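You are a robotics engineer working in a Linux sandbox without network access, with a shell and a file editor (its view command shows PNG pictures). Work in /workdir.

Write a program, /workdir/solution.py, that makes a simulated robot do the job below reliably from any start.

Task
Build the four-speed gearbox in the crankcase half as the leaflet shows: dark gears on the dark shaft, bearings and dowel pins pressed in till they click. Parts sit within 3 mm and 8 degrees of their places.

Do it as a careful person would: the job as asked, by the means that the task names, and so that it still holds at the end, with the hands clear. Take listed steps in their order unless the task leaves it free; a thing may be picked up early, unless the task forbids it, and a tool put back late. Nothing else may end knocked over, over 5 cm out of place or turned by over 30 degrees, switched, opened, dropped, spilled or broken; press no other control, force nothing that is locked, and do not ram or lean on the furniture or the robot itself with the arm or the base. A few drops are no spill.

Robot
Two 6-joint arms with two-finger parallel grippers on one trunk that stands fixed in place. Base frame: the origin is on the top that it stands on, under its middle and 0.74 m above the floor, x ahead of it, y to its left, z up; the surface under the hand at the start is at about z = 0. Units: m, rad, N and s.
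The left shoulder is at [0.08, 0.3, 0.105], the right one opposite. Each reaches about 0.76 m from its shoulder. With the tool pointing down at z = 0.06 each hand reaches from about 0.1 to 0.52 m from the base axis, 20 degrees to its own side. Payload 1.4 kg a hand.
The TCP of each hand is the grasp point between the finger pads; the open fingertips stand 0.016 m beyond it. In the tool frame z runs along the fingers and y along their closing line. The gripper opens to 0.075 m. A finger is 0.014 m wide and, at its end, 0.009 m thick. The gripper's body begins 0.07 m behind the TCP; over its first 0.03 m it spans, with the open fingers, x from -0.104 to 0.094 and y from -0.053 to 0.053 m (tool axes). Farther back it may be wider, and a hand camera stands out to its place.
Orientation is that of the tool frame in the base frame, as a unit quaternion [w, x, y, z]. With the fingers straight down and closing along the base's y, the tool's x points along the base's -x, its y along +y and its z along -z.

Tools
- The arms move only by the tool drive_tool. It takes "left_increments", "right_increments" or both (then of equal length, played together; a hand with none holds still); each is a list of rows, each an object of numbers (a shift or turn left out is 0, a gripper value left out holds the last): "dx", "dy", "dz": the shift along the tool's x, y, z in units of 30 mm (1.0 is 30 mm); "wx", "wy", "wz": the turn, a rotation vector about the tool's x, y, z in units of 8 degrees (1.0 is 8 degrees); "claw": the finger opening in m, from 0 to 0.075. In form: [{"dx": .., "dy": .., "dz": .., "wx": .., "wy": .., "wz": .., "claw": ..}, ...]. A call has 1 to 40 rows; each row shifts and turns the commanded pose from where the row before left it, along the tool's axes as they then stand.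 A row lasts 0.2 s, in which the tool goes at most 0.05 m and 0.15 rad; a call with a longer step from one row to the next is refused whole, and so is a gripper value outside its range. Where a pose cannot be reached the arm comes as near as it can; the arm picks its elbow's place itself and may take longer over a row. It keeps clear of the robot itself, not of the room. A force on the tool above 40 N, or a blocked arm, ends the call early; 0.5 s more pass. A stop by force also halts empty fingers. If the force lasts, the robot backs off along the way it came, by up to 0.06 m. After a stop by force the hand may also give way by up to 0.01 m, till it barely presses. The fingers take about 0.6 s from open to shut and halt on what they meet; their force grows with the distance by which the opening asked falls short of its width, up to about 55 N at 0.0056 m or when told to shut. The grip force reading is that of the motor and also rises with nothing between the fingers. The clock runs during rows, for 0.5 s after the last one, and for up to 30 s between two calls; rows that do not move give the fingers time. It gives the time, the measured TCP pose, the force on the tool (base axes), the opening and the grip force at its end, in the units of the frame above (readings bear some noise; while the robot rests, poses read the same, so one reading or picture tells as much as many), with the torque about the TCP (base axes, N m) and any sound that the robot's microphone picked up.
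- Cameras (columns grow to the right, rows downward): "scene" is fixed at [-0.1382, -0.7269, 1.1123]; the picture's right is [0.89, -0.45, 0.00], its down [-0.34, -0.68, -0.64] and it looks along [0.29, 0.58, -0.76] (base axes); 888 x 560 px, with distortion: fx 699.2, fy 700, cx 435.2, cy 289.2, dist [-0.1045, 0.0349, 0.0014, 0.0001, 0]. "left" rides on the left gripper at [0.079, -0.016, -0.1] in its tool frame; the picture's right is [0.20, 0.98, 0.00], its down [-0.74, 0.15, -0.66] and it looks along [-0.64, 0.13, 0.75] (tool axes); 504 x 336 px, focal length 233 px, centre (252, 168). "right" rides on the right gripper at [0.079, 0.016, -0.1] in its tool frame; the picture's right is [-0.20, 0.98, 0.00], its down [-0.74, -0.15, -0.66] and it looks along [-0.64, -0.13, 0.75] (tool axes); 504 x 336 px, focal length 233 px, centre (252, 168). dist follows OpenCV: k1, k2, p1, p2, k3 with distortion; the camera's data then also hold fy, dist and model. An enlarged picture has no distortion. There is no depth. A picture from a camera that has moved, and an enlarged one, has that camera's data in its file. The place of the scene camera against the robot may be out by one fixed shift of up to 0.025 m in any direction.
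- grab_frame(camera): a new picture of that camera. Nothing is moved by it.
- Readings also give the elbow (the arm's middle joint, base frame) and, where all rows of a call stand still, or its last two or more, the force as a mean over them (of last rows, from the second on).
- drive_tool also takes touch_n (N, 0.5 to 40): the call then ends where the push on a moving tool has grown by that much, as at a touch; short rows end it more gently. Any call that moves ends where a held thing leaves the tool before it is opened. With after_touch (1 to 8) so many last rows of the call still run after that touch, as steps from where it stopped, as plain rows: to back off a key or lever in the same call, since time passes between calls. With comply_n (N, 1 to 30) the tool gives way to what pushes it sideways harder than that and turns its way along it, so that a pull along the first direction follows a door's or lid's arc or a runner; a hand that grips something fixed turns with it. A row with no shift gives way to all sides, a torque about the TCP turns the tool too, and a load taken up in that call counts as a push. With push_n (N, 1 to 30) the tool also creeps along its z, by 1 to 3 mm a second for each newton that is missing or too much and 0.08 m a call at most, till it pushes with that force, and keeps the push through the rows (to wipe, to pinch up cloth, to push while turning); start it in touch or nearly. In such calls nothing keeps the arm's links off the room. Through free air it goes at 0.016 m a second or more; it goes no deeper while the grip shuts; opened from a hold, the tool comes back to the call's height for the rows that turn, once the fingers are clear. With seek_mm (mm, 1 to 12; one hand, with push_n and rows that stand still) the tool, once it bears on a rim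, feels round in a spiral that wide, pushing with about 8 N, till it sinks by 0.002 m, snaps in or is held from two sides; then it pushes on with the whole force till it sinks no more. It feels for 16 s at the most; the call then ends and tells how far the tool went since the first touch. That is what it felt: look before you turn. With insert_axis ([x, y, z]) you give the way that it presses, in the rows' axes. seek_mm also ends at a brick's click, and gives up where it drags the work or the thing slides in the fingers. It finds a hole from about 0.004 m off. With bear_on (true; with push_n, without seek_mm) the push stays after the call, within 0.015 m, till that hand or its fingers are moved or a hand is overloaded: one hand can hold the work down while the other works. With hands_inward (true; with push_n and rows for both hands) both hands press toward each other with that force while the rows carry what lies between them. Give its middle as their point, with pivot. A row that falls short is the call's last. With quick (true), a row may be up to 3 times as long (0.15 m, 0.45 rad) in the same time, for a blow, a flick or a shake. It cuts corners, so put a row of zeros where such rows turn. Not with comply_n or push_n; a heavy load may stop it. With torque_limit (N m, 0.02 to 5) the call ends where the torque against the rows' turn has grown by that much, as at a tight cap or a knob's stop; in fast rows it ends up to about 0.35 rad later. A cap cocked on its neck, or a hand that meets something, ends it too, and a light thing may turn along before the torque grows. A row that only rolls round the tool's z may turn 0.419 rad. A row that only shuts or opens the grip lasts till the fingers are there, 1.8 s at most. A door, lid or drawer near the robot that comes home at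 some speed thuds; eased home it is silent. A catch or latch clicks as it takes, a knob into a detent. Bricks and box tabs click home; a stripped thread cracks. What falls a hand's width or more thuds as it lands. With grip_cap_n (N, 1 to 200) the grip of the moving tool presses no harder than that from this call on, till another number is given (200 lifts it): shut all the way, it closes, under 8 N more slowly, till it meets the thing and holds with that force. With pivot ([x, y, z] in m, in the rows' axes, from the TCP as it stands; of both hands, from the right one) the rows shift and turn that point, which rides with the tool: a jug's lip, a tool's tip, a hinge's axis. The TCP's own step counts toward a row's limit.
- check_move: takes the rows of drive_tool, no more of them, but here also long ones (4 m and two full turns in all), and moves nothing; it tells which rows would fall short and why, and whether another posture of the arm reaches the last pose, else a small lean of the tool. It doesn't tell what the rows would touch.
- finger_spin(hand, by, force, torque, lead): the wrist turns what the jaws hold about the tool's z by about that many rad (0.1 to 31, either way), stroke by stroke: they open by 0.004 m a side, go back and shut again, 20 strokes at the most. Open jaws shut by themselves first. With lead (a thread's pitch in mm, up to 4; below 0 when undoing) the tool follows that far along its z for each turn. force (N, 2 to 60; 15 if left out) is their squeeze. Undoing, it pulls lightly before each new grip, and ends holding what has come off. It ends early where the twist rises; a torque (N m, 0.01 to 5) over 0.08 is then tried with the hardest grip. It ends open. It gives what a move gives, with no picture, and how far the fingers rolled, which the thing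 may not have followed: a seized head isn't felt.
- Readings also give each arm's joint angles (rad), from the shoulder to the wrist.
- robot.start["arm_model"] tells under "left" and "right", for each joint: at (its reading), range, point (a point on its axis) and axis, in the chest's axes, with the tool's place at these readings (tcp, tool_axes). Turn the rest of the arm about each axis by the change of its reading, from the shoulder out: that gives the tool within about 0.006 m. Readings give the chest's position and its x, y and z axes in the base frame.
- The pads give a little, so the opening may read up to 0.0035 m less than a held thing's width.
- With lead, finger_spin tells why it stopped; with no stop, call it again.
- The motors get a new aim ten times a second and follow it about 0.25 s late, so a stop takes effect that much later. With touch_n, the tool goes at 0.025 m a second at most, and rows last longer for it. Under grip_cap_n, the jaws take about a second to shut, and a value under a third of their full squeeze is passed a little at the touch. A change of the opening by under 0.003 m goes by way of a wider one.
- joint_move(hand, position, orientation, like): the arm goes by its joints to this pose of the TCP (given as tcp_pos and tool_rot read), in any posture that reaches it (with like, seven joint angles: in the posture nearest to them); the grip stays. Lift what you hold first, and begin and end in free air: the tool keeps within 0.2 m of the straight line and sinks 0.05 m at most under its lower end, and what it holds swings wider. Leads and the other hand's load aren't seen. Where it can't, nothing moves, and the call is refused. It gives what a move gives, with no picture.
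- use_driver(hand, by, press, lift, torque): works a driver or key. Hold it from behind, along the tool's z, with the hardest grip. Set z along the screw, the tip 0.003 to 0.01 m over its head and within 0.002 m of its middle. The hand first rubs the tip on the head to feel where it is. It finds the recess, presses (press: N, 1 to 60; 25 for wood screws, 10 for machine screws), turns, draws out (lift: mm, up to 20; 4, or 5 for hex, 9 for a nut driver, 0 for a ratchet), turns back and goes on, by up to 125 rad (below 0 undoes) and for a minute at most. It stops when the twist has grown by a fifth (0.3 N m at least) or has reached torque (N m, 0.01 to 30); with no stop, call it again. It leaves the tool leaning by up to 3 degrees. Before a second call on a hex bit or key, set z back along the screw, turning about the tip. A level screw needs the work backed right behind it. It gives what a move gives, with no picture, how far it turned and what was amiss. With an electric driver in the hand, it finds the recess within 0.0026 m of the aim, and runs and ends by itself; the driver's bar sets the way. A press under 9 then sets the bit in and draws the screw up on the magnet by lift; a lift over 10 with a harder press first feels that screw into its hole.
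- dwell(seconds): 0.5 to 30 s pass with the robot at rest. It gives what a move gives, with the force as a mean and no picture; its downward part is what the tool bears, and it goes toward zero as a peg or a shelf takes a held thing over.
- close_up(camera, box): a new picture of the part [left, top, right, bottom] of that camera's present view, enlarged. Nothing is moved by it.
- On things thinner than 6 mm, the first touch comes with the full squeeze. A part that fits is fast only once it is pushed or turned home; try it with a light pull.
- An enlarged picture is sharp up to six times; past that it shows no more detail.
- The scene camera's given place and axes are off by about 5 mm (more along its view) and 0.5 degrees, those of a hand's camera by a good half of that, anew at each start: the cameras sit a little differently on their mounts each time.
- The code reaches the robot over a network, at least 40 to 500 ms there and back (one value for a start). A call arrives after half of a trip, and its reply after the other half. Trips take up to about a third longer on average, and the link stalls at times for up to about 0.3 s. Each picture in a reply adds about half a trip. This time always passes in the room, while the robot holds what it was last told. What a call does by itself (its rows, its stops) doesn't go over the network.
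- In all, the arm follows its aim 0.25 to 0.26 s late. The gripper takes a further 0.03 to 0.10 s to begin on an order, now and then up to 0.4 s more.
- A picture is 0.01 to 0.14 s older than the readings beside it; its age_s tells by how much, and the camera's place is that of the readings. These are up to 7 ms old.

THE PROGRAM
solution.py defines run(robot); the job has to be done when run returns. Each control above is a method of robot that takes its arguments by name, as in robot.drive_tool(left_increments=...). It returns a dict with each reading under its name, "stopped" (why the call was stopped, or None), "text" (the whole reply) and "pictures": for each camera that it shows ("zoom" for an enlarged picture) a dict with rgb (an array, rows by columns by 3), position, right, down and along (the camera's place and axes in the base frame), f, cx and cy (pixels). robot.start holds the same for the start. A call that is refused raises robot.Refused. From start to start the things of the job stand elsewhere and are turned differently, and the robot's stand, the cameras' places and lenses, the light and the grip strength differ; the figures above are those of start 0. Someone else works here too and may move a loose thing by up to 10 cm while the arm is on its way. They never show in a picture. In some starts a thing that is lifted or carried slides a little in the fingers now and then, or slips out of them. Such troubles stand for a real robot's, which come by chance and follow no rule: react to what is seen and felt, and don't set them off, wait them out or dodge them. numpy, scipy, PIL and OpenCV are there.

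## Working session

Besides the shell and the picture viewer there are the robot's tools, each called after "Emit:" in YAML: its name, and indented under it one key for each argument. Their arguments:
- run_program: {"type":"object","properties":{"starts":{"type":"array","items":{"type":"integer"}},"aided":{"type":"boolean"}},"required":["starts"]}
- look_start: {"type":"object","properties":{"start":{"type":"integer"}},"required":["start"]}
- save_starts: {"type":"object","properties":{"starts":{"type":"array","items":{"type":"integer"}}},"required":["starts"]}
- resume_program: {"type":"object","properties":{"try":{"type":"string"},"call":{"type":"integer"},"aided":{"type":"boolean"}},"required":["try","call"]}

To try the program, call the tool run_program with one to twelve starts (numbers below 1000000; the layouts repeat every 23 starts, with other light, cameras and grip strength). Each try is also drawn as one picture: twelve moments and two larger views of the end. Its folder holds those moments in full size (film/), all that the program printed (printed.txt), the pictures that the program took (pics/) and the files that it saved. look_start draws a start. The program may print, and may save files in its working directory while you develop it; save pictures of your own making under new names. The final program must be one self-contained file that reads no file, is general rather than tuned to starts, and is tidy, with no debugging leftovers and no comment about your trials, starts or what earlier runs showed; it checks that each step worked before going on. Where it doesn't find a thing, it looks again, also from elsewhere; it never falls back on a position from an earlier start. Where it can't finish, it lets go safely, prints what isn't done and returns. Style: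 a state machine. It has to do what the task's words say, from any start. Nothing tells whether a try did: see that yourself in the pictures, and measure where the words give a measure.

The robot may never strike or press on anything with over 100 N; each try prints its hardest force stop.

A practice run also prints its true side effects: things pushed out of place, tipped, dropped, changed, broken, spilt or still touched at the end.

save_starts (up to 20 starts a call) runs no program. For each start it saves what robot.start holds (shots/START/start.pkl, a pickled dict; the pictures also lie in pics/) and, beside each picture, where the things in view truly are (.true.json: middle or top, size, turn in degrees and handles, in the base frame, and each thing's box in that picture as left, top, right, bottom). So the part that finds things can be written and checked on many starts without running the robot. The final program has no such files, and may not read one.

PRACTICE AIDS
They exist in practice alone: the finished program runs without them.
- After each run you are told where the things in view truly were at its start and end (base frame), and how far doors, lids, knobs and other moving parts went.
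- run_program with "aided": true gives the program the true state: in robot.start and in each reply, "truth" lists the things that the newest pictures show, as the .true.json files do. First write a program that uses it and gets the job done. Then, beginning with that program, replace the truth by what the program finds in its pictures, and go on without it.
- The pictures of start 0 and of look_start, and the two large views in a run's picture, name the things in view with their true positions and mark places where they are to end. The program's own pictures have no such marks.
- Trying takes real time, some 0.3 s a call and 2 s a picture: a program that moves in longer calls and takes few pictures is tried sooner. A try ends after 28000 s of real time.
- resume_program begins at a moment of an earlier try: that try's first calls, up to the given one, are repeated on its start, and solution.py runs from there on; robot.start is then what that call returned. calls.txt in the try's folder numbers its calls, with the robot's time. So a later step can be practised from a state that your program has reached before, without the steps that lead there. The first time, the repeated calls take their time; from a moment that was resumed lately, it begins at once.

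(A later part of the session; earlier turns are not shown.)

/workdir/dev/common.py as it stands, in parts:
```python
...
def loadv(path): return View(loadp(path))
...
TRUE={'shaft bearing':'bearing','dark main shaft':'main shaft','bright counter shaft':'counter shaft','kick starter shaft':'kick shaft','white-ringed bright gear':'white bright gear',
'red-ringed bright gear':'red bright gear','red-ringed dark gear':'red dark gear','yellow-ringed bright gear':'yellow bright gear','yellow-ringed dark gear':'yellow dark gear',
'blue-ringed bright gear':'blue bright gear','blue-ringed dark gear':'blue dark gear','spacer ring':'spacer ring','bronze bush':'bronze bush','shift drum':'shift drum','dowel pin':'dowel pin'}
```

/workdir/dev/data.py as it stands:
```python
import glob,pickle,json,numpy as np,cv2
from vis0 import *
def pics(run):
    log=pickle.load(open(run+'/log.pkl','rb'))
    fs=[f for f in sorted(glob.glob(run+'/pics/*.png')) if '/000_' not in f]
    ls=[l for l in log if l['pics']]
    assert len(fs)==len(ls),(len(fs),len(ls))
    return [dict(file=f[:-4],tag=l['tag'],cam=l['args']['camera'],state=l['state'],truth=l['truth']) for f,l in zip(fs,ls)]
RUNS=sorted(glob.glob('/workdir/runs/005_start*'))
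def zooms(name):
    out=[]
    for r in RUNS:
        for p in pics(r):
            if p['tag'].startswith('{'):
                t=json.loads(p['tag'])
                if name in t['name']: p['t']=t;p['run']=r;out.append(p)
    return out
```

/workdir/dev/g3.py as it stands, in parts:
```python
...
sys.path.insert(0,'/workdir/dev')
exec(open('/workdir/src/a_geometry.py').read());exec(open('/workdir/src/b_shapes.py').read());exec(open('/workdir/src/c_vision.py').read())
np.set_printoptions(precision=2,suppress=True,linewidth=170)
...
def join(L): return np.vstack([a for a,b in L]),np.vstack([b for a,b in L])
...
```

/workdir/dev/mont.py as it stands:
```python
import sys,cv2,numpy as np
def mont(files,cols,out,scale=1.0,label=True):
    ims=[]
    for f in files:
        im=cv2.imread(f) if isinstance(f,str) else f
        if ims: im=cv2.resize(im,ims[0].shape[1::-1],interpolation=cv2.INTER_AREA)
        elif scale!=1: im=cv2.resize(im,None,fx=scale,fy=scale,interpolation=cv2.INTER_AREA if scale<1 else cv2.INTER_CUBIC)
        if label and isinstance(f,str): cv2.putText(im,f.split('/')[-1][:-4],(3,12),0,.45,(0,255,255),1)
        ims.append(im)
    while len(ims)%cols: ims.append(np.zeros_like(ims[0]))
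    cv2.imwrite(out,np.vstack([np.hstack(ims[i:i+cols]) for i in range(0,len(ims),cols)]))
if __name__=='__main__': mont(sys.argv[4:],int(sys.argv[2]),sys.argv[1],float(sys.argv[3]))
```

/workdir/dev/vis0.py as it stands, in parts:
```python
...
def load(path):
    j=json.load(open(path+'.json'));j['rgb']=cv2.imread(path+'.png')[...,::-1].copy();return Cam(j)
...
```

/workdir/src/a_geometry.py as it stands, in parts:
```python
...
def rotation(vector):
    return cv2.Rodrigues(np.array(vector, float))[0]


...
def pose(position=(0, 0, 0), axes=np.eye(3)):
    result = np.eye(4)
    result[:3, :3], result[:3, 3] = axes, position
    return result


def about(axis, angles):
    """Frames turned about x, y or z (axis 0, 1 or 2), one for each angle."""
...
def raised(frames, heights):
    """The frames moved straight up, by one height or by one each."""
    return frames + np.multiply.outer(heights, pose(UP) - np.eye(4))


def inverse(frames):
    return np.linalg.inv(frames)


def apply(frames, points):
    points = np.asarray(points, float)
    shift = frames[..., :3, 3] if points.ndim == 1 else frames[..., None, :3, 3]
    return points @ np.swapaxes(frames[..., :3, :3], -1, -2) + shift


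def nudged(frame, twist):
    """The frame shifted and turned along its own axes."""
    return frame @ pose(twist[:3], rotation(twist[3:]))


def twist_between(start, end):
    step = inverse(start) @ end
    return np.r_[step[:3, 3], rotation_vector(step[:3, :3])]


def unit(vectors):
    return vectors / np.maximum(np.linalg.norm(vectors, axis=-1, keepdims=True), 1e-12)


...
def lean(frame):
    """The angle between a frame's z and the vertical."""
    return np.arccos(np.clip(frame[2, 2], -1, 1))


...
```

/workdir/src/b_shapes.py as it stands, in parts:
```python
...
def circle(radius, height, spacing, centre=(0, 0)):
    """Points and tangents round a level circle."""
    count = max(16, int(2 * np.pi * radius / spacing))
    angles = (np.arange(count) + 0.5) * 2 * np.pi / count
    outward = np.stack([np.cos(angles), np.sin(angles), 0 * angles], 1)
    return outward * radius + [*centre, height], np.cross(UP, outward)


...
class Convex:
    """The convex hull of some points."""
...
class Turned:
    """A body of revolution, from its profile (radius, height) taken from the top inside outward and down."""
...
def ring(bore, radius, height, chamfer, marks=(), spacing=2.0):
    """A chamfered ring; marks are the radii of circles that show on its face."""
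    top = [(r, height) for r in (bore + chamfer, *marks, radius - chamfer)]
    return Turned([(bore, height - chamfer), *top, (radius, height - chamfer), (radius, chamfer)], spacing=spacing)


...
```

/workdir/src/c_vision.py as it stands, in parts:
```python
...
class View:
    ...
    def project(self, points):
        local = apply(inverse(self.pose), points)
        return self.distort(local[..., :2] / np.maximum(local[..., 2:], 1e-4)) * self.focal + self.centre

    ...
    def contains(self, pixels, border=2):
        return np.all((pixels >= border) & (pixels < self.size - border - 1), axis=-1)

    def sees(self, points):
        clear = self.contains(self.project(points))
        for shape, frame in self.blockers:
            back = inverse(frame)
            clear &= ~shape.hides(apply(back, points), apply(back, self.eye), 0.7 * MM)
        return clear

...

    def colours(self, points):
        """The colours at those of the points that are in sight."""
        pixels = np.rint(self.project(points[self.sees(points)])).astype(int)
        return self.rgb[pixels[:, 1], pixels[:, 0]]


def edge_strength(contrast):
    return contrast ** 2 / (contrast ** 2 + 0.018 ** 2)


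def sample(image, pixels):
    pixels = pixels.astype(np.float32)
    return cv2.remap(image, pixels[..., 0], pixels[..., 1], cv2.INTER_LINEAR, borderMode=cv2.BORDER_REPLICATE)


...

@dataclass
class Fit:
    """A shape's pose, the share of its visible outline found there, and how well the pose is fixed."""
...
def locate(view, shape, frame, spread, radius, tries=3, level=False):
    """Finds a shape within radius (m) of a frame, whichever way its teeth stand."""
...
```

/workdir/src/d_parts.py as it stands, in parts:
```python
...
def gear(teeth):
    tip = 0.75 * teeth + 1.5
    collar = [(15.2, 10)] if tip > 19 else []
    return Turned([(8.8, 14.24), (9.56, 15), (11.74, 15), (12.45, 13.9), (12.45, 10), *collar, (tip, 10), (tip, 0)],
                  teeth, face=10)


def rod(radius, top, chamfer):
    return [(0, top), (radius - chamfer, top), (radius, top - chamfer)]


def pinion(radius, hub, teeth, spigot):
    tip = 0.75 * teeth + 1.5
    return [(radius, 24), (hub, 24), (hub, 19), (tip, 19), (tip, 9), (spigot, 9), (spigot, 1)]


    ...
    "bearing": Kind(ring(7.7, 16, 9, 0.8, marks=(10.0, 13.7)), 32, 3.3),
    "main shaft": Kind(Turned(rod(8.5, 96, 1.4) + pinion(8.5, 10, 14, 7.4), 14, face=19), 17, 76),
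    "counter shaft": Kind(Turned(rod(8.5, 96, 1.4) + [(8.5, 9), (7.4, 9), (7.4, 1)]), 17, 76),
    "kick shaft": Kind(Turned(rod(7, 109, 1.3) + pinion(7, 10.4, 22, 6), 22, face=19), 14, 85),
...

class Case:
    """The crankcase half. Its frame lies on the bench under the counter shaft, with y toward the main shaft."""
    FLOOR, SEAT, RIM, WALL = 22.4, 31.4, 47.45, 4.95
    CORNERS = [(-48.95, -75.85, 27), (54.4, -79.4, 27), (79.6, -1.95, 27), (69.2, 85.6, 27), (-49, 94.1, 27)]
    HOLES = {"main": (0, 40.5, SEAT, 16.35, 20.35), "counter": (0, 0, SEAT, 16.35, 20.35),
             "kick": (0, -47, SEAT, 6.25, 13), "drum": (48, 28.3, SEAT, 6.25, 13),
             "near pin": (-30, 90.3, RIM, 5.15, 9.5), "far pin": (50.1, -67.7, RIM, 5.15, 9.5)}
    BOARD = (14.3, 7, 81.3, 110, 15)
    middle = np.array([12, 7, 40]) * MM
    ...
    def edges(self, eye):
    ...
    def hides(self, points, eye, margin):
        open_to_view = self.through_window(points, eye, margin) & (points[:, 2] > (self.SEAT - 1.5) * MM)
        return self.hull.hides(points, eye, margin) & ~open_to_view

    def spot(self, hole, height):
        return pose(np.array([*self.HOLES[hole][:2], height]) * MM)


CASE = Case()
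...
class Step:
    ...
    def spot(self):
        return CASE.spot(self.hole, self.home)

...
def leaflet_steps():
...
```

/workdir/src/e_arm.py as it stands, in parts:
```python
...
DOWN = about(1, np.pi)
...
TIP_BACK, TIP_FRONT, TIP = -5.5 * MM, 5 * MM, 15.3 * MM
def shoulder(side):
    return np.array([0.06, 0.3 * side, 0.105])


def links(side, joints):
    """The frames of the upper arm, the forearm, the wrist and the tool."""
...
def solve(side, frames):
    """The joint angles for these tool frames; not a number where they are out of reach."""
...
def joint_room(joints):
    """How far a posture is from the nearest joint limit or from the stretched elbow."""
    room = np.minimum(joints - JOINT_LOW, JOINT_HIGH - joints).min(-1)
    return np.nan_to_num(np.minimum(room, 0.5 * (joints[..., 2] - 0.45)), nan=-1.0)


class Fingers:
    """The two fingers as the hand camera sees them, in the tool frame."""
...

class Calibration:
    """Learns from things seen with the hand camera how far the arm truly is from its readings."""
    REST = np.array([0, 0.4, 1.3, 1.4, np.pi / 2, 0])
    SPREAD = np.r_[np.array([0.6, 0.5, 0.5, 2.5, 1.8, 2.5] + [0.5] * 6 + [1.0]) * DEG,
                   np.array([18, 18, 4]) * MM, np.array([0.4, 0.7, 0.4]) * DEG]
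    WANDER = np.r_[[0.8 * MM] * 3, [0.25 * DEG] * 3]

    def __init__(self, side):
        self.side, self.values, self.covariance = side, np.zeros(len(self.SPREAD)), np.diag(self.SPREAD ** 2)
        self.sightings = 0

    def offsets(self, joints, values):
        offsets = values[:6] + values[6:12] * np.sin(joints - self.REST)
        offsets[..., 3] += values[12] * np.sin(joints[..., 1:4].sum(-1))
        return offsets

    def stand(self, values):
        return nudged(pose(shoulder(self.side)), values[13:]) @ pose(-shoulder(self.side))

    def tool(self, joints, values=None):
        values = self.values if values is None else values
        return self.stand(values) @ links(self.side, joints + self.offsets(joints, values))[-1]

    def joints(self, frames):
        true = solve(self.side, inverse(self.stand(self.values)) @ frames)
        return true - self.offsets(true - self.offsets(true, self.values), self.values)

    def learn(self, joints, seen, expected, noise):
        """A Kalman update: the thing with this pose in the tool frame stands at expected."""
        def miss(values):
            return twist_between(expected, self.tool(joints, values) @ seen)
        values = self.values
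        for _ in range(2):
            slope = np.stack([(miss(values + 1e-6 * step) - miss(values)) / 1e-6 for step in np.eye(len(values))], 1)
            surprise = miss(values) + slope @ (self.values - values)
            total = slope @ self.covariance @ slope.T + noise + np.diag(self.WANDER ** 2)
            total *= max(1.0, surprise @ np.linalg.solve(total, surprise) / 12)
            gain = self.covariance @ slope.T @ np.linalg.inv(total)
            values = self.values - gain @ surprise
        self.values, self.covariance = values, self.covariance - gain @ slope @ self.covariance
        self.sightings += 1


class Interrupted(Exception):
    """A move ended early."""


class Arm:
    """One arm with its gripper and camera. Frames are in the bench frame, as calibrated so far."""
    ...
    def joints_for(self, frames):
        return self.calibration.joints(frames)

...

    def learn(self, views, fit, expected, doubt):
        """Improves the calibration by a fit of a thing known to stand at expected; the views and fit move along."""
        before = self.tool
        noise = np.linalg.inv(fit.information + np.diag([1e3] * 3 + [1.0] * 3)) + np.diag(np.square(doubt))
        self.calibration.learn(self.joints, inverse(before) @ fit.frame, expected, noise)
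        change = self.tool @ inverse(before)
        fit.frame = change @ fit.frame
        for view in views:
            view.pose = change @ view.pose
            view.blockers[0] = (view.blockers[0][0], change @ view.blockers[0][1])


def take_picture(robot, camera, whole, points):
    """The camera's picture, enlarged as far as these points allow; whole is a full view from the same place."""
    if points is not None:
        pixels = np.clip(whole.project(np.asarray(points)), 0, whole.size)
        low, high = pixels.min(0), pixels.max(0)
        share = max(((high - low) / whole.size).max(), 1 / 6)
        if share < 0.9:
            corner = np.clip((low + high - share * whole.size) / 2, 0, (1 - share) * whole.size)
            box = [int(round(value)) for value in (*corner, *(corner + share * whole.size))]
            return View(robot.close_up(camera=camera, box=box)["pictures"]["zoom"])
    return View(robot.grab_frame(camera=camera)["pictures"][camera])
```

```bash
cd /workdir && python - <<'E'
s=open('src/d_parts.py').read()
a=s.index('@dataclass\nclass Kind');b=s.index('class Case')
s=s[:a]+'''# Ranges of log(red / green) and log(blue / green).
TINTS = {"grey": (-0.1, 0.17, -0.3, 0.12), "orange": (0.12, 1.2, -0.9, -0.05), "red": (0.4, 2.0, -0.6, 0.15),
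         "yellow": (-0.12, 0.33, -2.5, -0.4), "blue": (-1.5, -0.05, 0.15, 1.5), "bronze": (0.1, 0.9, -1.5, -0.42)}


@dataclass
class Kind:
    """A kind of part: the width and fingertip height of its grip, and the circles (radius, height) of its tint."""
    shape: Turned
    width: float
    grip: float
    tint: str
    marks: list

    def __post_init__(self):
        self.width, self.grip = self.width * MM, self.grip * MM
        self.marks = np.vstack([circle(radius, height, np.inf)[0][::2] for radius, height in self.marks]) * MM


def gear_kind(teeth, tint):
    return Kind(gear(teeth), 1.5 * teeth - 1, 2.5, tint, [(13.9, 10)] if teeth > 20 else [(12.45, 12)])


SHANK = [(5, 35), (5, 60), (5, 85)]
KINDS = {
    "bearing": Kind(ring(7.7, 16, 9, 0.8, marks=(10.0, 13.7)), 32, 3.3, "orange", [(11.85, 9)]),
    "main shaft": Kind(Turned(rod(8.5, 96, 1.4) + pinion(8.5, 10, 14, 7.4), 14, face=19), 17, 76, "grey", SHANK),
    "counter shaft": Kind(Turned(rod(8.5, 96, 1.4) + [(8.5, 9), (7.4, 9), (7.4, 1)]), 17, 76, "grey", SHANK),
    "kick shaft": Kind(Turned(rod(7, 109, 1.3) + pinion(7, 10.4, 22, 6), 22, face=19), 14, 85, "yellow", SHANK),
    "white bright gear": gear_kind(40, "grey"),
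    "red bright gear": gear_kind(34, "red"),
    "red dark gear": gear_kind(20, "red"),
    "yellow bright gear": gear_kind(30, "yellow"),
    "yellow dark gear": gear_kind(24, "yellow"),
    "blue bright gear": gear_kind(26, "blue"),
    "blue dark gear": gear_kind(28, "blue"),
    "spacer ring": Kind(ring(8.8, 13, 10, 0.8), 26, 2.5, "grey", [(10.9, 10)]),
    "bronze bush": Kind(ring(8.8, 12, 14, 0.8), 24, 3, "bronze", [(8.8, 11), (10.4, 14), (12, 8)]),
    "shift drum": Kind(Turned(rod(6, 81, 1.1) + [(6, 69), (15, 69), (16, 68), (16, 9), (6, 9), (6, 1)]), 32, 52,
                       "grey", [(11, 69), (10, 45)]),
    "dowel pin": Kind(Turned(rod(5, 22, 1.2) + [(5, 1.2)], spacing=1.0), 10, 13, "grey", [(2, 22)]),
}


'''+s[b:]
open('src/d_parts.py','w').write(s)
s=open('src/c_vision.py').read()
a=s.index('    def colours');b=s.index('def edge_strength')
s=s[:a]+'''    def tinted(self, points, tint):
        """For rows of points, how far the colour at each lies within a tint's ranges."""
        if tint not in self.cache:
            red, green, blue = np.moveaxis(np.log(cv2.GaussianBlur(self.rgb, (0, 0), 0.7) + 12), -1, 0)
            a, b = red - green, blue - green
            self.cache[tint] = ((a > tint[0]) & (a < tint[1]) & (b > tint[2]) & (b < tint[3])).astype(np.float32)
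        return sample(self.cache[tint], self.project(points))


'''+s[b:]
open('src/c_vision.py','w').write(s)
E
cat > src/g_search.py <<'E'
# ---------------------------------------------------------------- finding parts

GRID = 4 * MM
ON_BENCH = np.array([3 * MM, 3 * MM, 4 * MM, 0.6 * DEG, 0.6 * DEG, 1])


@dataclass(eq=False)
class Part:
    """A part where it was last seen, and how much speaks for it."""
    name: str
    frame: np.ndarray
    evidence: float = 0.0

    @property
    def kind(self):
        return KINDS[self.name]

    @property
    def shape(self):
        return self.kind.shape

    @property
    def place(self):
        return apply(self.frame, self.shape.middle)[:2]


def tint_scores(view, kind, feet):
    """For parts standing at these places: is the kind's tint at its marks, and not beside its outline?"""
    away = unit((feet - view.eye) * [1, 1, 0])[:, None]
    aside = np.cross(away, UP)
    beside = [(side * (radius + 5 * MM), 0, height) for radius, low, high in kind.shape.drums[:3]
              for height in np.arange(high - 2 * MM, low, -25 * MM) for side in (-1, 1)]
    top = kind.shape.drums[0]
    beside += [(0, top[0] + 6 * MM, top[2]), (0, -kind.shape.radius - 6 * MM, 0)]
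    beside = np.array(beside)
    outside = feet[:, None] + beside[:, :1] * aside + beside[:, 1:2] * away + beside[:, 2:] * UP
    inside = view.tinted(feet[:, None] + kind.marks, TINTS[kind.tint]).mean(1)
    return inside * (1 - view.tinted(outside, TINTS[kind.tint]).mean(1))


def weigh(view, name, fit):
    """The evidence that a fit gives for a kind of part: outline explained, given that the tint agrees."""
    kind = KINDS[name]
    whole = len(kind.shape.edges(apply(inverse(fit.frame), view.eye))[0])
    marks = apply(fit.frame, kind.marks)
    marks = marks[view.sees(marks)]
    if fit.count < 0.55 * whole or not len(marks) or view.tinted(marks[None], TINTS[kind.tint]).mean() < 0.25:
        return 0.0
    return max(fit.quality - 0.45, 0) * fit.count * kind.shape.spacing / MM


def detect(view, region, names):
    """The standing parts of these kinds that a view shows within a region (a grid of places on the bench)."""
    parts = []
    shown = view.contains(view.project(region + 0.02 * UP), -10)
    for name in names:
        kind = KINDS[name]
        feet = region + (HOLDER_FOOT if name in IN_HOLDER else 0) * UP
        scores = np.zeros(region.shape[:2], np.float32)
        if shown.any():
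            scores[shown] = np.concatenate([tint_scores(view, kind, chunk) for chunk in np.array_split(feet[shown], 4)])
        scores = 0.5 * scores + 0.5 * cv2.blur(scores, (3, 3))
        peaks = (scores >= cv2.dilate(scores, np.ones((7, 7)))) & (scores > 0.2)
        feet = feet[peaks][np.argsort(-scores[peaks])]
        for foot in feet[view.sees(feet + kind.shape.height * 0.8 * UP)][:8]:
            fit = locate(view, kind.shape, pose(foot), ON_BENCH, 8 * MM, 2, level=True)
            parts.append(Part(name, fit.frame, weigh(view, name, fit)))
    return [part for part in parts if part.evidence > 0]


HOLDER_FOOT = 6 * MM
IN_HOLDER = ("main shaft", "counter shaft")
E
cat > dev/s2.py <<'E'
from common import *
import data
cases=pickle.load(open('dev/cases.pkl','rb'))
for r in data.RUNS[int(sys.argv[1]):int(sys.argv[2])]:
    i=int(r.split('start')[1]);C=cases[i];K=[t for t in json.load(open(r+'/known.json')) if t['name'] in TRUE]
    g=np.stack(np.meshgrid(np.arange(.06,.72,GRID),C[1,3]+np.arange(-.5,.47,GRID),[0]),-1)[:,:,0]
    card=Convex([(x,y,z) for x,z in((200,0),(370,0),(370,270)) for y in(-210,210)])
    al=[];t0=time.time()
    for p in data.pics(r):
        if p['tag']!='tile': continue
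        v=loadv(p['file']);v.blockers=[(CASE,C),(card,C)];al+=[(d,p['file'][-8:-5]) for d in detect(v,g,KINDS)]
    al.sort(key=lambda d:-d[0].evidence);groups=[]
    for d in al:
        for G in groups:
            if np.linalg.norm(G[0][0].place-d[0].place)<.025: G.append(d);break
        else: groups.append([d])
    print(r,round(time.time()-t0),len(al));used=[]
    for G in groups:
        d,fl=G[0];t=min(K,key=lambda t:np.linalg.norm(t['centre'][:2]-d.place));e=d.frame[:3,3]-[*t['centre'][:2],t['foot_top_z'][0]]
        o=[x[0] for x in G if x[0].name!=d.name][:1];near=np.linalg.norm(e)<.04
        if near and TRUE[t['name']]==d.name: used.append(t);print(f'{d.name}:{d.evidence:.0f}'+''.join(f'({x.name} {x.evidence:.0f})' for x in o),end=', ')
        else: print('\n  ',d.name,fl,round(d.evidence),(d.place*1000).round(),'WRONG '+t['name'] if near else '??',end=' | ')
    print('\n  missed',[(t['name'],t['centre']) for t in K if t not in used])
E
python dev/s2.py 0 3 > dev/o1.txt 2>&1 & python dev/s2.py 3 6 > dev/o2.txt 2>&1; wait; cat dev/o1.txt dev/o2.txt
```

```text
/workdir/runs/005_start0 57 98
yellow bright gear:219(spacer ring 81), bearing:203(spacer ring 62), white bright gear:195, bearing:194(spacer ring 55), blue bright gear:190(blue dark gear 93), blue dark gear:173(blue bright gear 90), counter shaft:151(main shaft 67), shift drum:143, main shaft:141(counter shaft 118), yellow dark gear:130(spacer ring 71), bronze bush:129, spacer ring:118, spacer ring:113, red dark gear:93(spacer ring 51), 
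   counter shaft 007 73 [ 133. -267.] ?? | dowel pin:36, 
   counter shaft 021 15 [ 457. -110.] WRONG dark main shaft | 
  missed [('kick starter shaft', [0.128, -0.043, 0.055]), ('red-ringed bright gear', [0.2, 0.047, 0.008]), ('bronze bush', [0.127, -0.142, 0.007]), ('dowel pin', [0.504, 0.027, 0.011])]
/workdir/runs/005_start10 64 118
red bright gear:247(bearing 42), blue bright gear:240(blue dark gear 101), blue dark gear:226(blue bright gear 92), yellow bright gear:208(spacer ring 97), shift drum:157, yellow dark gear:154(spacer ring 90), counter shaft:104(main shaft 29), spacer ring:103, 
   counter shaft 020 99 [ 456. -452.] WRONG dark main shaft | spacer ring:98, 
   bearing 019 92 [ 158. -239.] ?? | bronze bush:91, bronze bush:86, bearing:83(red dark gear 24), red dark gear:82(spacer ring 41), kick shaft:76, 
   dowel pin 011 35 [ 366. -592.] ?? | 
   dowel pin 009 25 [ 131. -325.] ?? | 
   counter shaft 021 16 [ 446. -485.] WRONG dark main shaft | 
  missed [('dark main shaft', [0.465, -0.47, 0.054]), ('white-ringed bright gear', [0.353, -0.04, 0.008])]
/workdir/runs/005_start11 64 94
red bright gear:267(spacer ring 56), yellow bright gear:245(yellow dark gear 60), blue bright gear:234(blue dark gear 87), white bright gear:207, bearing:199(shift drum 13), bearing:195, yellow dark gear:194(spacer ring 98), kick shaft:137, bronze bush:121, bronze bush:120, shift drum:119, spacer ring:106, spacer ring:99(dowel pin 3), 
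   counter shaft 018 53 [ 233. -165.] ?? | 
   spacer ring 009 34 [ 315. -180.] WRONG red-ringed dark gear | dowel pin:26, 
   counter shaft 018 18 [ 315. -134.] ?? | 
   dowel pin 007 16 [ 271. -683.] ?? | 
   counter shaft 022 12 [386. -62.] ?? | 
   counter shaft 018 10 [ 262. -151.] WRONG blue-ringed bright gear | 
   dowel pin 022 4 [ 545. -165.] ?? | 
  missed [('dark main shaft', [0.468, -0.546, 0.054]), ('bright counter shaft', [0.471, -0.601, 0.054]), ('red-ringed dark gear', [0.322, -0.194, 0.008]), ('blue-ringed dark gear', [0.216, -0.272, 0.008])]
/workdir/runs/005_start2 62 109
red bright gear:254(spacer ring 63), yellow bright gear:187(yellow dark gear 26), yellow dark gear:165(yellow bright gear 59), blue dark gear:165(blue bright gear 79), blue bright gear:148(blue dark gear 87), shift drum:122, kick shaft:118, counter shaft:110(main shaft 35), bearing:103(red dark gear 16), spacer ring:102, bronze bush:92, main shaft:92(counter shaft 81), red dark gear:78(spacer ring 56), spacer ring:70, dowel pin:36, 
   dowel pin 007 34 [ 165. -619.] ?? | 
  missed [('white-ringed bright gear', [0.167, -0.051, 0.008]), ('bronze bush', [0.126, -0.424, 0.007]), ('shaft bearing', [0.255, -0.594, 0.005])]
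/workdir/runs/005_start4 61 134
red bright gear:261(spacer ring 82), white bright gear:217, yellow bright gear:214(yellow dark gear 51), bearing:209, bearing:207(spacer ring 87), blue bright gear:204(blue dark gear 105), yellow dark gear:202(spacer ring 103), blue dark gear:198(spacer ring 83), main shaft:131(counter shaft 104), bronze bush:131(spacer ring 69), kick shaft:128, counter shaft:124(main shaft 54), spacer ring:111, shift drum:108, red dark gear:107(spacer ring 61), bronze bush:100, spacer ring:96, dowel pin:38, 
   counter shaft 020 31 [451. -34.] WRONG dark main shaft | 
   dowel pin 017 26 [ 463. -309.] ?? | 
   counter shaft 018 26 [ 235. -195.] WRONG spacer ring | 
   dowel pin 020 10 [ 273. -165.] ?? | 
   counter shaft 020 2 [ 619. -388.] ?? | 
  missed []
/workdir/runs/005_start9 72 114
yellow bright gear:200(yellow dark gear 17), white bright gear:194, kick shaft:193, bearing:153(spacer ring 38), blue bright gear:151(blue dark gear 99), yellow dark gear:149(spacer ring 70), bearing:147(spacer ring 53), blue dark gear:132(blue bright gear 75), bronze bush:121, spacer ring:116, red dark gear:80(spacer ring 49), 
   counter shaft 021 77 [481. -33.] ?? | dowel pin:39, dowel pin:37, 
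  missed [('dark main shaft', [0.441, -0.055, 0.054]), ('bright counter shaft', [0.442, -0.11, 0.054]), ('shift drum', [0.186, -0.139, 0.041]), ('red-ringed bright gear', [0.501, 0.145, 0.008]), ('spacer ring', [0.476, 0.023, 0.005]), ('bronze bush', [0.237, -0.09, 0.007])]
```

```bash
cd /workdir && python - <<'E'
s=open('src/e_arm.py').read()
a=s.index('class Calibration');b=s.index('class Interrupted')
s=s[:a]+'''class Calibration:
    """Learns from things seen with the hand camera how far the arm truly is from its readings.

    Its values are the joints' offsets and gains, the wrist's sag, the stand's pose and a local rest at the tool."""
    REST = np.array([0, 0.4, 1.3, 1.4, np.pi / 2, 0])
    LOCAL = np.r_[[1.0 * MM] * 3, [0.3 * DEG] * 3]
    SPREAD = np.r_[np.array([0.6, 0.5, 0.5, 2.5, 1.8, 2.5] + [0.5] * 6 + [1.0]) * DEG,
                   np.array([18, 18, 4]) * MM, np.array([0.4, 0.7, 0.4]) * DEG, LOCAL]

    def __init__(self, side):
        self.side, self.values, self.covariance = side, np.zeros(len(self.SPREAD)), np.diag(self.SPREAD ** 2)
        self.learnt_at = None

    def offsets(self, joints, values):
        offsets = values[:6] + values[6:12] * np.sin(joints - self.REST)
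        offsets[..., 3] += values[12] * np.sin(joints[..., 1:4].sum(-1))
        return offsets

    def stand(self, values):
        return nudged(pose(shoulder(self.side)), values[13:19]) @ pose(-shoulder(self.side))

    def tool(self, joints, values=None):
        values = self.values if values is None else values
        return nudged(self.stand(values) @ links(self.side, joints + self.offsets(joints, values))[-1], values[19:])

    def joints(self, frames):
        local = nudged(np.eye(4), self.values[19:])
        true = solve(self.side, inverse(self.stand(self.values)) @ frames @ inverse(local))
        return true - self.offsets(true - self.offsets(true, self.values), self.values)

    def learn(self, joints, seen, expected, noise):
        """A Kalman update: the thing with this pose in the tool frame stands at expected."""
        def miss(values):
            return twist_between(expected, self.tool(joints, values) @ seen)
        if self.learnt_at is not None:
            kept = np.r_[np.ones(19), np.full(6, 0.95 * np.exp(-np.linalg.norm(joints - self.learnt_at) / 0.25))]
            self.values = self.values * kept
            self.covariance = self.covariance * np.outer(kept, kept) + np.diag((1 - kept ** 2) * self.SPREAD ** 2)
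        values = self.values
        for _ in range(2):
            slope = np.stack([(miss(values + 1e-6 * step) - miss(values)) / 1e-6 for step in np.eye(len(values))], 1)
            surprise = miss(values) + slope @ (self.values - values)
            total = slope @ self.covariance @ slope.T + noise
            excess = max(0.0, surprise @ np.linalg.solve(total, surprise) / 12 - 1)
            covariance = self.covariance + np.diag(np.r_[np.zeros(19), excess * self.LOCAL ** 2])
            gain = covariance @ slope.T @ np.linalg.inv(slope @ covariance @ slope.T + noise)
            values = self.values - gain @ surprise
        self.values, self.covariance, self.learnt_at = values, covariance - gain @ slope @ covariance, joints


'''+s[b:]
a=s.index('    def learn(self, views');b=s.index('def take_picture')
s=s[:a]+'''    def learn(self, views, fit, expected, doubt):
        """Improves the calibration by a fit of a thing known to stand at expected; the views and fit move along."""
        before = self.tool
        noise = np.linalg.inv(fit.information + np.diag([1e3] * 3 + [1.0] * 3)) + np.diag(np.square(doubt))
        self.calibration.learn(self.joints, inverse(before) @ fit.frame, expected, noise)
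        change = self.tool @ inverse(before)
        fit.frame = change @ fit.frame
        for view in views:
            view.pose = change @ view.pose
            view.blockers = [(Fingers(self.opening), self.tool)]


'''+s[b:]
open('src/e_arm.py','w').write(s)
s=open('src/g_search.py').read()
a=s.index('@dataclass(eq=False)');b=s.index('def tint_scores')
part=s[a:b];s=s[:a]+s[b:]
s=s.replace('''

HOLDER_FOOT = 6 * MM
IN_HOLDER = ("main shaft", "counter shaft")
''','')
a=s.index('    beside = [(side');b=s.index('    outside = feet')
s=s[:a]+'''    shape, tall = kind.shape, kind.shape.height > 30 * MM
    beside = [(side * (radius + 5 * MM), 0, height) for radius, low, high in (shape.drums[:3] if tall else shape.drums[-1:])
              for height in np.arange(high - 2 * MM, low, -25 * MM) for side in (-1, 1)]
    beside += [(0, (shape.drums[0][0] if tall else shape.radius) + 6 * MM, shape.height), (0, -shape.radius - 6 * MM, 0)]
    beside = np.array(beside)
'''+s[b:]
open('src/g_search.py','w').write(s)
s=open('src/d_parts.py').read()
s=s.replace('class Case:','HOLDER_FOOT = 6 * MM\nIN_HOLDER = ("main shaft", "counter shaft")\n\n\n'+part+'class Case:').replace('}\n\n\nHOLDER_FOOT','}\nHOLDER_FOOT')
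open('src/d_parts.py','w').write(s)
E
cat > src/f_planner.py <<'E'
# ---------------------------------------------------------------- room to move

def column(frame, top, radius=0.0, half=(0.0, 0.0), slope=0.0):
    """An obstacle that rises from the bench: a rounded box in plan, whose top may slope along its x."""
    return [*frame[:2, 3], np.arctan2(frame[1, 0], frame[0, 0]), *half, radius, top, slope]


def gaps(columns, balls):
    """How far each ball (x, y, z, radius) is beside and above each column."""
    x, y, yaw, half_u, half_v, radius, top, slope = columns.T.astype(np.float32)
    balls = balls.astype(np.float32)[..., None]
    dx, dy = balls[..., 0, :] - x, balls[..., 1, :] - y
    u, v = dx * np.cos(yaw) + dy * np.sin(yaw), dy * np.cos(yaw) - dx * np.sin(yaw)
    beside = np.hypot(np.maximum(np.abs(u) - half_u, 0), np.maximum(np.abs(v) - half_v, 0)) - radius
    above = balls[..., 2, :] - top - slope * np.clip(u, -half_u, half_u)
    return beside - balls[..., 3, :], above - balls[..., 3, :]


def clearances(columns, beside, above):
    """The distance from each column to the nearest ball."""
    above = above / np.hypot(1, columns[:, 7]).astype(np.float32)
    return np.where(above > 0, np.hypot(np.maximum(beside, 0), above), np.maximum(beside, above)).min(-2)


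def hand_balls(side, opening):
    """Balls that cover the fingers, the gripper's body and its camera, in the tool frame."""
    half, balls = opening / 2 / MM, []
    heights, backs, thicknesses = np.array(Fingers.SECTIONS[::-1]).T
    for z in (15.3, 9, 2, -5, -12, -20, -28, -36, -45, -53):
        back, thick = np.interp(z, heights, backs), max(np.interp(z, heights, thicknesses), 6)
        balls += [(x, sign * (half + y), z, 0) for x in np.linspace(back, 5, int((5 - back) / 11) + 2)
                  for y in (0, thick) for sign in (-1, 1)]
    wide = max(49, half + 21)
    balls += [(x, y, -66, 5) for x in np.linspace(-99, 5, 11) for y in np.linspace(-wide, wide, 11)]
    balls += [(x, y, -85, 10) for x in (-94, -47, 0) for y in (-43, 0, 43)]
    balls += [(-44, 0, z, 32) for z in (-110, -140)] + [(-44, 0, -175, 45), (79, -16 * side, -111, 17)]
    balls += [(x, -x * side / 5, -117, 6) for x in (0, 15, 30, 45, 58)]
    return np.array(balls) * MM


def part_balls(shape, frame):
    balls = []
    for radius, low, high in shape.drums:
        if high - low > 3 * radius:
            balls += [(0, 0, z, radius) for z in np.linspace(low + radius, high - radius, 6)]
        else:
            balls += [(*point, 0) for z in (low, high) for point in circle(radius, z, np.inf)[0]]
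    return moved_balls(frame, np.array(balls))


def moved_balls(frames, balls):
    centres = apply(frames, balls[:, :3])
    return np.concatenate([centres, np.broadcast_to(balls[:, 3:], centres[..., :1].shape)], -1)


class Bench:
    """What is known to be on the bench."""
    CARD_WIDTH, CARD_DEPTH, CARD_HEIGHT = 0.44, 0.19, 0.27

    def __init__(self):
        self.case = self.card = self.holder = None
        self.loose, self.built = [], []

    def columns(self, without=None):
        columns = [column(np.eye(4), 0, 5.0), column(np.eye(4), 1.0, 0.05)]
        for side in (-1, 1):
            foot = pose(shoulder(side))
            columns += [column(foot, 0.15, 0.045), column(foot, 0.004, half=(0.036, 0.1))]
        x, y, half_x, half_y, top = np.array(Case.BOARD) * MM
        columns.append(column(self.case @ pose([x, y, 0]), top, half=(half_x, half_y)))
        for start, end in zip(CASE.outline * MM, np.roll(CASE.outline, 1, 0) * MM):
            wall = self.case @ pose([*(start + end) / 2, 0]) @ about(2, np.arctan2(*(end - start)[::-1]))
            columns.append(column(wall, Case.RIM * MM, 3 * MM, (np.linalg.norm(end - start) / 2, 0)))
        for hole, (_, _, top, _, radius) in Case.HOLES.items():
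            columns.append(column(self.case @ CASE.spot(hole, 0), top * MM, radius * MM))
        half = np.array([self.CARD_DEPTH, self.CARD_WIDTH]) / 2
        columns.append(column(self.card @ pose([half[0], 0, 0]), self.CARD_HEIGHT / 2, 3 * MM, half,
                              self.CARD_HEIGHT / self.CARD_DEPTH))
        columns.append(column(self.card @ pose([self.CARD_DEPTH + 0.2, 0, 0]), 2.0, half=(0.2, 2.0)))
        if self.holder is not None:
            columns.append(column(self.holder, 0.015, 2 * MM, (0.11, 0.045)))
        for part in self.loose + self.built:
            if part is not without:
                for radius, low, high in part.shape.drums:
                    ends = apply(part.frame, [low * UP, high * UP])
                    run = ends[1] - ends[0]
                    columns.append(column(pose(ends.mean(0)) @ about(2, np.arctan2(run[1], run[0])),
                                          ends[:, 2].max() + radius * np.sin(lean(part.frame)), radius,
                                          (np.hypot(*run[:2]) / 2, 0)))
        return np.array(columns)

    def blockers(self, without=None):
        return [(CASE, self.case)] + [(part.shape, part.frame) for part in self.loose + self.built if part is not without]


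def near(columns, points, distance):
    beside, _ = gaps(columns, np.c_[points, np.zeros(len(points))])
    return columns[beside.min(0) < distance]


TILTS = np.array([-15, -10, -5, 0, 5, 10, 15, 20, 25, 30, 34, 38, 42]) * DEG
SPINS = np.arange(-180, 180, 12) * DEG
PICK_PLAY, RELEASE_PLAY, MARGIN = 7 * MM, 4 * MM, 2.2 * MM


def standing_holds(kind):
    """The poses in the tool frame of a part that is gripped standing, with the tool tilted by each of TILTS."""
    holds = []
    for tilt in TILTS:
        across = (-0.5 + 6 * np.sin(tilt)) * MM
        corner = max((TIP_BACK - across) * np.sin(tilt), (TIP_FRONT - across) * np.sin(tilt))
        holds.append(inverse(pose((kind.grip + corner) * UP) @ about(1, -tilt) @ DOWN @ pose([-across, 0, -TIP])))
    return np.array(holds)


@dataclass
class Rating:
    """For each hold and each of SPINS: the cost of bringing the part there, and how far above it the hand must stop."""
    cost: np.ndarray
    short: np.ndarray


def rate(arm, bench, goal, holds, opening, rise, sights, without=None, allowed=0.0):
    """Rates the ways of holding a part at goal; the hand must be free to rise, and should see the sights."""
    frames = goal @ about(2, SPINS) @ inverse(holds)[:, None]
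    joints = arm.joints_for(frames)
    room = np.minimum(joint_room(joints), joint_room(arm.joints_for(raised(frames, rise))))
    cost, short = np.full(room.shape, np.inf), np.zeros(room.shape)
    columns = near(bench.columns(without), goal[None, :3, 3], 0.17)
    balls, blockers = hand_balls(arm.side, opening), bench.blockers(without)
    blockers = [(shape, inverse(frame)) for shape, frame in blockers if np.linalg.norm(frame[:2, 3] - goal[:2, 3]) < 0.15]
    for index in zip(*np.nonzero(room > 0.03)):
        beside, above = gaps(columns, moved_balls(frames[index], balls))
        short[index] = max(0.0, np.where(beside < MARGIN, MARGIN - above, 0).max())
        if short[index] > allowed:
            continue
        crowding = np.exp(-clearances(columns, beside, above + short[index]) / (6 * MM)).sum()
        eye = apply(raised(frames[index], rise) @ arm.mount, np.zeros(3))
        hidden = np.any([shape.hides(apply(back, sights), apply(back, eye), -MM) for shape, back in blockers]
                        + [np.zeros(len(sights), bool)], 0).mean()
        twisted = (joints[index][5] / 2.5) ** 2 + (joints[index][4] - np.pi / 2) ** 2
        cost[index] = 3 * crowding + short[index] / (8 * MM) + 2 * hidden + twisted + 2 * np.exp(-room[index] / 0.06)
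    return Rating(cost, short)


def aloft(arm, frame, height, radius):
    """The joints for a frame brought up to a height and in to a radius, pitched outward as far as that needs."""
    outward = (frame[:3, 3] - shoulder(arm.side)) * [1, 1, 0]
    place = frame[:3, 3] - unit(outward) * max(np.linalg.norm(outward) - radius, 0) + max(height - frame[2, 3], 0) * UP
    frames = np.array([pose(place, rotation(np.cross(unit(outward), UP) * pitch) @ frame[:3, :3])
                       for pitch in np.arange(0, 80, 4) * DEG])
    joints = arm.joints_for(frames)
    return joints[np.argmax(np.minimum(joint_room(joints), 0.04))]


def paced(arm, corners):
    """Postures along a chain of corners, one for each row, starting and ending slowly."""
    fine = np.vstack([np.linspace(start, end, 30) for start, end in zip(corners, corners[1:])])
    frames = links(arm.side, fine)[-1]
    shifts = np.linalg.norm(np.diff(frames[:, :3, 3], axis=0), axis=1)
    turns = np.linalg.norm(np.diff(frames[:, :3, :3], axis=0), axis=(1, 2)) / np.sqrt(2)
    rows = np.r_[0, np.cumsum(np.maximum(shifts / 0.036, turns / 0.115) + 1e-9)]
    count = int(rows[-1]) + 3
    pace = np.minimum(np.minimum(np.arange(count), np.arange(count)[::-1]) + 1, 3.0)
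    stations = np.cumsum(pace) / pace.sum() * rows[-1]
    return np.stack([np.interp(stations, rows, angles) for angles in fine.T], 1)


def route(arm, bench, goal, balls):
    """A path to the goal posture that goes up, across above all loose things and down again."""
    start, end, columns = arm.tool, arm.calibration.tool(goal), bench.columns()
    hang = max(frame[2, 3] - apply(frame, balls[:, :3])[:, 2].min() for frame in (start, end))
    short_hop = np.linalg.norm(start[:2, 3] - end[:2, 3]) < 0.05
    best, best_slack = None, -np.inf
    for height in [0.0] * short_hop + [0.135 + hang, 0.165 + hang, 0.2 + hang]:
        for radius in (1.0, 0.33):
            corners = [arm.joints, aloft(arm, start, height, 1.0), aloft(arm, start, height, radius),
                       aloft(arm, end, height, radius), aloft(arm, end, height, 1.0), goal]
            if np.isnan(corners).any():
                continue
            path = paced(arm, corners)
            stations = np.vstack([arm.joints, (np.vstack([arm.joints, path[:-1]]) + path) / 2, path])
            frames = arm.calibration.tool(stations)
            nearby = near(columns, frames[:, :3, 3], 0.17)
            clear = np.array([clearances(nearby, *gaps(nearby, moved_balls(frame, balls))).min() for frame in frames])
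            wanted = np.minimum.reduce([np.full(len(clear), 0.025)] + [
                clear[index] - 3 * MM + 0.15 * np.linalg.norm(frames[:, :3, 3] - frames[index, :3, 3], axis=1)
                for index in (0, -1)])
            slack = (clear - wanted).min()
            if slack >= 0:
                return path
            if slack > best_slack:
                best, best_slack = path, slack
    if best is None:
        raise Interrupted("no way there")
    return best
E
cat > dev/t3.py <<'E'
from common import *
class R: pass
cases=pickle.load(open('dev/cases.pkl','rb'))
i=int(sys.argv[1]);r=R();r.start=pickle.load(open(f'shots/{i}/start.pkl','rb'))
arms=[Arm(r,h) for h in('left','right')]
b=Bench();b.case=pose([*cases[i][:2,3],0]);b.card=b.case@pose([.185,0,0])
for st in leaflet_steps():
    k=KINDS[st.kind];H=standing_holds(k);goal=b.case@st.spot;t=time.time()
    sights=apply(b.case@CASE.spot(st.hole,st.entry),circle(.008,0,np.inf)[0])
    for arm in arms:
        ra=rate(arm,b,goal,H,k.width+2*RELEASE_PLAY,st.depth+.014,sights,allowed=.03 if st.threaded else 0.002)
        j=ra.cost.argmin(1);c=ra.cost.min(1)
        if np.isfinite(c).any(): print(st.kind[:13].ljust(13),st.hole[:4],arm.name[0],' '.join(f'{np.degrees(TILTS[n]):.0f}:{c[n]:.1f}/{np.degrees(SPINS[j[n]]):.0f}'+(f'/{ra.short[n,j[n]]*1000:.0f}' if ra.short[n,j[n]]>.0005 else '') for n in range(len(c)) if np.isfinite(c[n]) and n not in(1,4,6)))
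    b.built.append(Part(st.kind,goal))
print(time.time()-t)
E
python dev/t3.py 0; python dev/t3.py 2
```

```text
main shaft    main l -15:0.5/84 -5:0.6/-120 0:0.5/48 10:0.0/-24 20:0.0/-24 25:0.0/-24 30:0.0/-24 34:0.0/-24 38:0.0/-24 42:0.0/-24
main shaft    main r 34:0.7/60 38:0.1/60 42:0.0/60
counter shaft coun l -15:0.8/-132 -5:0.8/-120 0:0.8/-120 10:0.2/-60 20:0.3/-72 25:0.4/-72 30:0.4/0 34:0.4/-12 38:0.4/-12 42:0.5/-12
counter shaft coun r 30:0.4/60 34:0.2/72 38:0.1/60 42:0.1/60
white bright  coun l -15:6.5/84/20 -5:6.9/-132/9 0:7.1/-120/9 10:6.6/-84/8 20:6.1/-48/29 25:5.9/-60/17 30:5.8/-60/20 34:5.8/-60/23 38:5.7/-60/20 42:5.8/-60/23
white bright  coun r 30:5.8/48/19 34:5.1/48/17 38:4.3/84 42:3.9/84/1
kick shaft    kick l -15:0.8/-144 -5:1.1/-144 0:1.5/84 10:0.2/-48 20:0.1/-48 25:0.1/-48 30:0.1/-36 34:0.2/-36 38:0.2/-24 42:0.2/-24
kick shaft    kick r 25:0.2/60 30:0.1/60 34:0.1/60 38:0.1/60 42:0.1/48
red dark gear main l -15:4.1/84 -5:4.3/84 0:4.5/84 10:5.1/-84 20:4.3/-84 25:4.0/-84 30:3.7/-84 34:3.6/-84 38:3.6/-84 42:3.7/-84
red dark gear main r 38:6.8/72/30 42:5.8/84/8
red bright ge coun l -15:5.2/84/5 -5:5.6/84 0:5.2/84 10:5.4/-84 20:5.1/-84 25:5.1/-84/2 30:4.7/-84/5 34:4.6/-84/8 38:4.7/-72/11 42:4.7/-72/8
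red bright ge coun r 30:5.8/72/18 34:5.2/72/21 38:5.5/72/24 42:5.9/72/28
yellow dark g main l -15:2.9/84 -5:3.0/84 0:3.2/84 10:3.3/-84 20:2.9/-84 25:2.8/-84 30:2.8/-84 34:2.8/-84 38:2.8/-84 42:2.8/-72
yellow dark g main r 38:4.7/72/15 42:5.0/72/17
yellow bright coun l -15:3.7/84 -5:3.4/84 0:3.7/84 10:2.5/-84 20:2.5/-84 25:2.5/-84 30:2.7/-84 34:3.0/-84 38:3.6/-84 42:4.4/-84
yellow bright coun r 30:5.2/72/3 34:4.2/84/6 38:4.2/84/9 42:4.4/72/13
blue dark gea main l -15:2.2/84 -5:2.4/84 0:2.6/84 10:2.3/-84 20:2.0/-84 25:2.0/-84 30:2.1/-84 34:2.1/-84 38:2.2/-72 42:2.3/-72
blue dark gea main r 38:3.4/72 42:2.4/84
blue bright g coun l -15:4.7/84 -5:4.4/84 0:4.5/84 10:3.0/-84 20:2.7/-84 25:2.7/-84 30:2.9/-84 34:3.1/-84 38:3.3/-84 42:3.6/-84
blue bright g coun r 30:4.4/72 34:3.1/84 38:3.2/84 42:3.9/84
spacer ring   main l -15:3.8/84 -5:3.9/84 0:4.1/84 10:3.8/-84 20:3.6/-84 25:3.6/-84 30:3.6/-84 34:3.7/-84 38:3.7/-72 42:3.8/-60
spacer ring   main r 38:4.2/72 42:3.9/84
spacer ring   coun l -15:5.8/84 -5:5.3/84 0:5.3/84 10:4.0/-84 20:3.6/-84 25:3.7/-84 30:3.8/-84 34:3.9/-84 38:4.1/-84 42:4.3/-84
spacer ring   coun r 30:4.7/72 34:3.9/84 38:3.8/84 42:4.0/84
bronze bush   main l -15:3.4/84 -5:3.5/84 0:3.7/84 10:3.2/-84 20:3.1/-84 25:3.1/-72 30:3.2/-72 34:3.3/-72 38:3.3/-60 42:3.3/-60
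bronze bush   main r 38:3.4/72 42:3.2/84
bronze bush   coun l -15:5.1/84 -5:4.4/84 0:4.5/84 10:3.3/-84 20:3.1/-84 25:3.2/-84 30:3.3/-84 34:3.4/-84 38:3.6/-84 42:3.8/-84
bronze bush   coun r 30:4.0/60 34:3.4/72 38:3.2/84 42:3.3/84
shift drum    drum l 0:1.8/12 10:1.5/0 20:3.1/0 25:4.0/0 30:5.2/0 34:6.8/0 38:9.3/0 42:12.9/0
dowel pin     near l -15:6.8/108 -5:7.4/96 0:8.0/84 10:7.4/24 20:6.7/24 25:6.4/24 30:6.2/24 34:6.0/24 38:6.0/24 42:6.0/12
dowel pin     near r 34:14.9/60/1 38:6.6/36 42:6.2/24
dowel pin     far  l -15:11.5/60 -5:8.1/48 0:8.0/36 10:7.5/-12 20:8.1/-12 25:8.6/-120 30:8.5/-120 34:8.4/-120 38:8.8/-120 42:8.5/48
dowel pin     far  r -15:9.2/-72 20:9.0/72 25:8.1/72 30:7.0/72 34:6.6/72 38:6.2/72 42:6.1/72
0.4962499141693115
main shaft    main r -15:0.5/-84 -5:0.4/96 0:0.2/12 10:0.0/12 20:0.0/12 25:0.0/12 30:0.0/12 34:0.0/12 38:0.0/12 42:0.0/12
counter shaft coun r -15:0.5/-96 -5:0.5/-84 0:0.4/-60 10:0.3/0 20:0.3/0 25:0.3/0 30:0.3/0 34:0.3/0 38:0.3/0 42:0.3/0
white bright  coun r -15:6.4/-96/9 -5:6.2/-96/9 0:6.2/-96/9 10:6.4/72/8 20:5.9/72/7 25:5.8/72/3 30:5.7/48/19 34:5.4/48/17 38:5.2/72 42:4.9/72/1
kick shaft    kick r -15:0.5/-108 -5:0.5/-96 0:0.4/-48 10:0.1/0 20:0.1/0 25:0.1/0 30:0.1/0 34:0.1/0 38:0.1/0 42:0.1/0
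red dark gear main r -15:4.3/108 -5:4.1/96 0:4.1/84 10:4.4/84 20:4.8/48/14 25:5.0/72/8 30:5.3/-48/16 34:5.2/-72 38:4.8/-60 42:4.6/-60
red bright ge coun r -15:5.3/-96/18 -5:4.8/-84/11 0:4.6/84 10:4.1/84 20:5.1/84 25:5.3/84/15 30:5.5/-72/5 34:5.2/-72/8 38:5.4/-72/11 42:5.5/-72/8
yellow dark g main r -15:3.1/108 -5:2.9/96 0:2.8/84 10:2.7/84 20:3.0/84 25:3.2/84 30:3.4/84 34:3.6/84 38:3.7/-60 42:3.7/-60
yellow bright coun r -15:3.8/96 -5:3.2/96 0:3.0/-84 10:2.9/-84 20:3.2/-84 25:3.6/-84 30:4.2/-84 34:4.5/-72 38:4.8/-72 42:5.2/72/13
blue dark gea main r -15:2.5/108 -5:2.3/96 0:2.1/84 10:2.0/84 20:2.1/84 25:2.3/84 30:2.4/84 34:2.6/84 38:2.8/84 42:3.0/-60
blue bright g coun r -15:3.2/-96 -5:3.2/-96 0:3.2/-84 10:3.3/-84 20:3.2/84 25:3.3/84 30:3.5/84 34:3.8/84 38:4.3/84 42:5.0/72/9
spacer ring   main r -15:4.0/108 -5:3.8/96 0:3.6/84 10:3.5/84 20:3.6/84 25:3.8/84 30:3.9/84 34:4.1/84 38:4.3/84 42:4.4/-60
spacer ring   coun r -15:5.1/-96 -5:5.0/-96 0:4.7/84 10:4.1/84 20:4.1/84 25:4.2/84 30:4.4/84 34:4.6/84 38:5.0/84 42:5.5/84
bronze bush   main r -15:3.5/108 -5:3.4/96 0:3.2/84 10:3.1/72 20:3.2/72 25:3.3/72 30:3.4/72 34:3.5/72 38:3.7/72 42:3.9/72
bronze bush   coun r -15:4.9/-96 -5:4.2/-96 0:3.8/-84 10:3.6/84 20:3.6/72 25:3.6/72 30:3.7/72 34:3.9/72 38:4.1/72 42:4.4/72
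shift drum    drum r -15:6.7/-60 -5:1.5/0 0:1.2/12 10:2.0/12 20:3.4/0 25:4.1/0 30:5.2/0 34:6.8/0 38:9.3/0 42:12.8/0
dowel pin     near l 30:7.1/-72 34:7.0/-72 38:7.0/-48 42:7.0/-48
dowel pin     near r -15:6.3/108 -5:7.1/96 0:7.8/84 10:7.4/24 20:6.6/24 25:6.2/24 30:5.9/24 34:5.7/24 38:5.7/24 42:5.7/24
dowel pin     far  r -15:7.0/48 -5:6.2/36 0:6.7/36 10:7.4/12 20:8.5/0 25:8.5/72 30:7.6/72 34:7.3/72 38:6.9/72 42:6.9/72
0.48950767517089844
```

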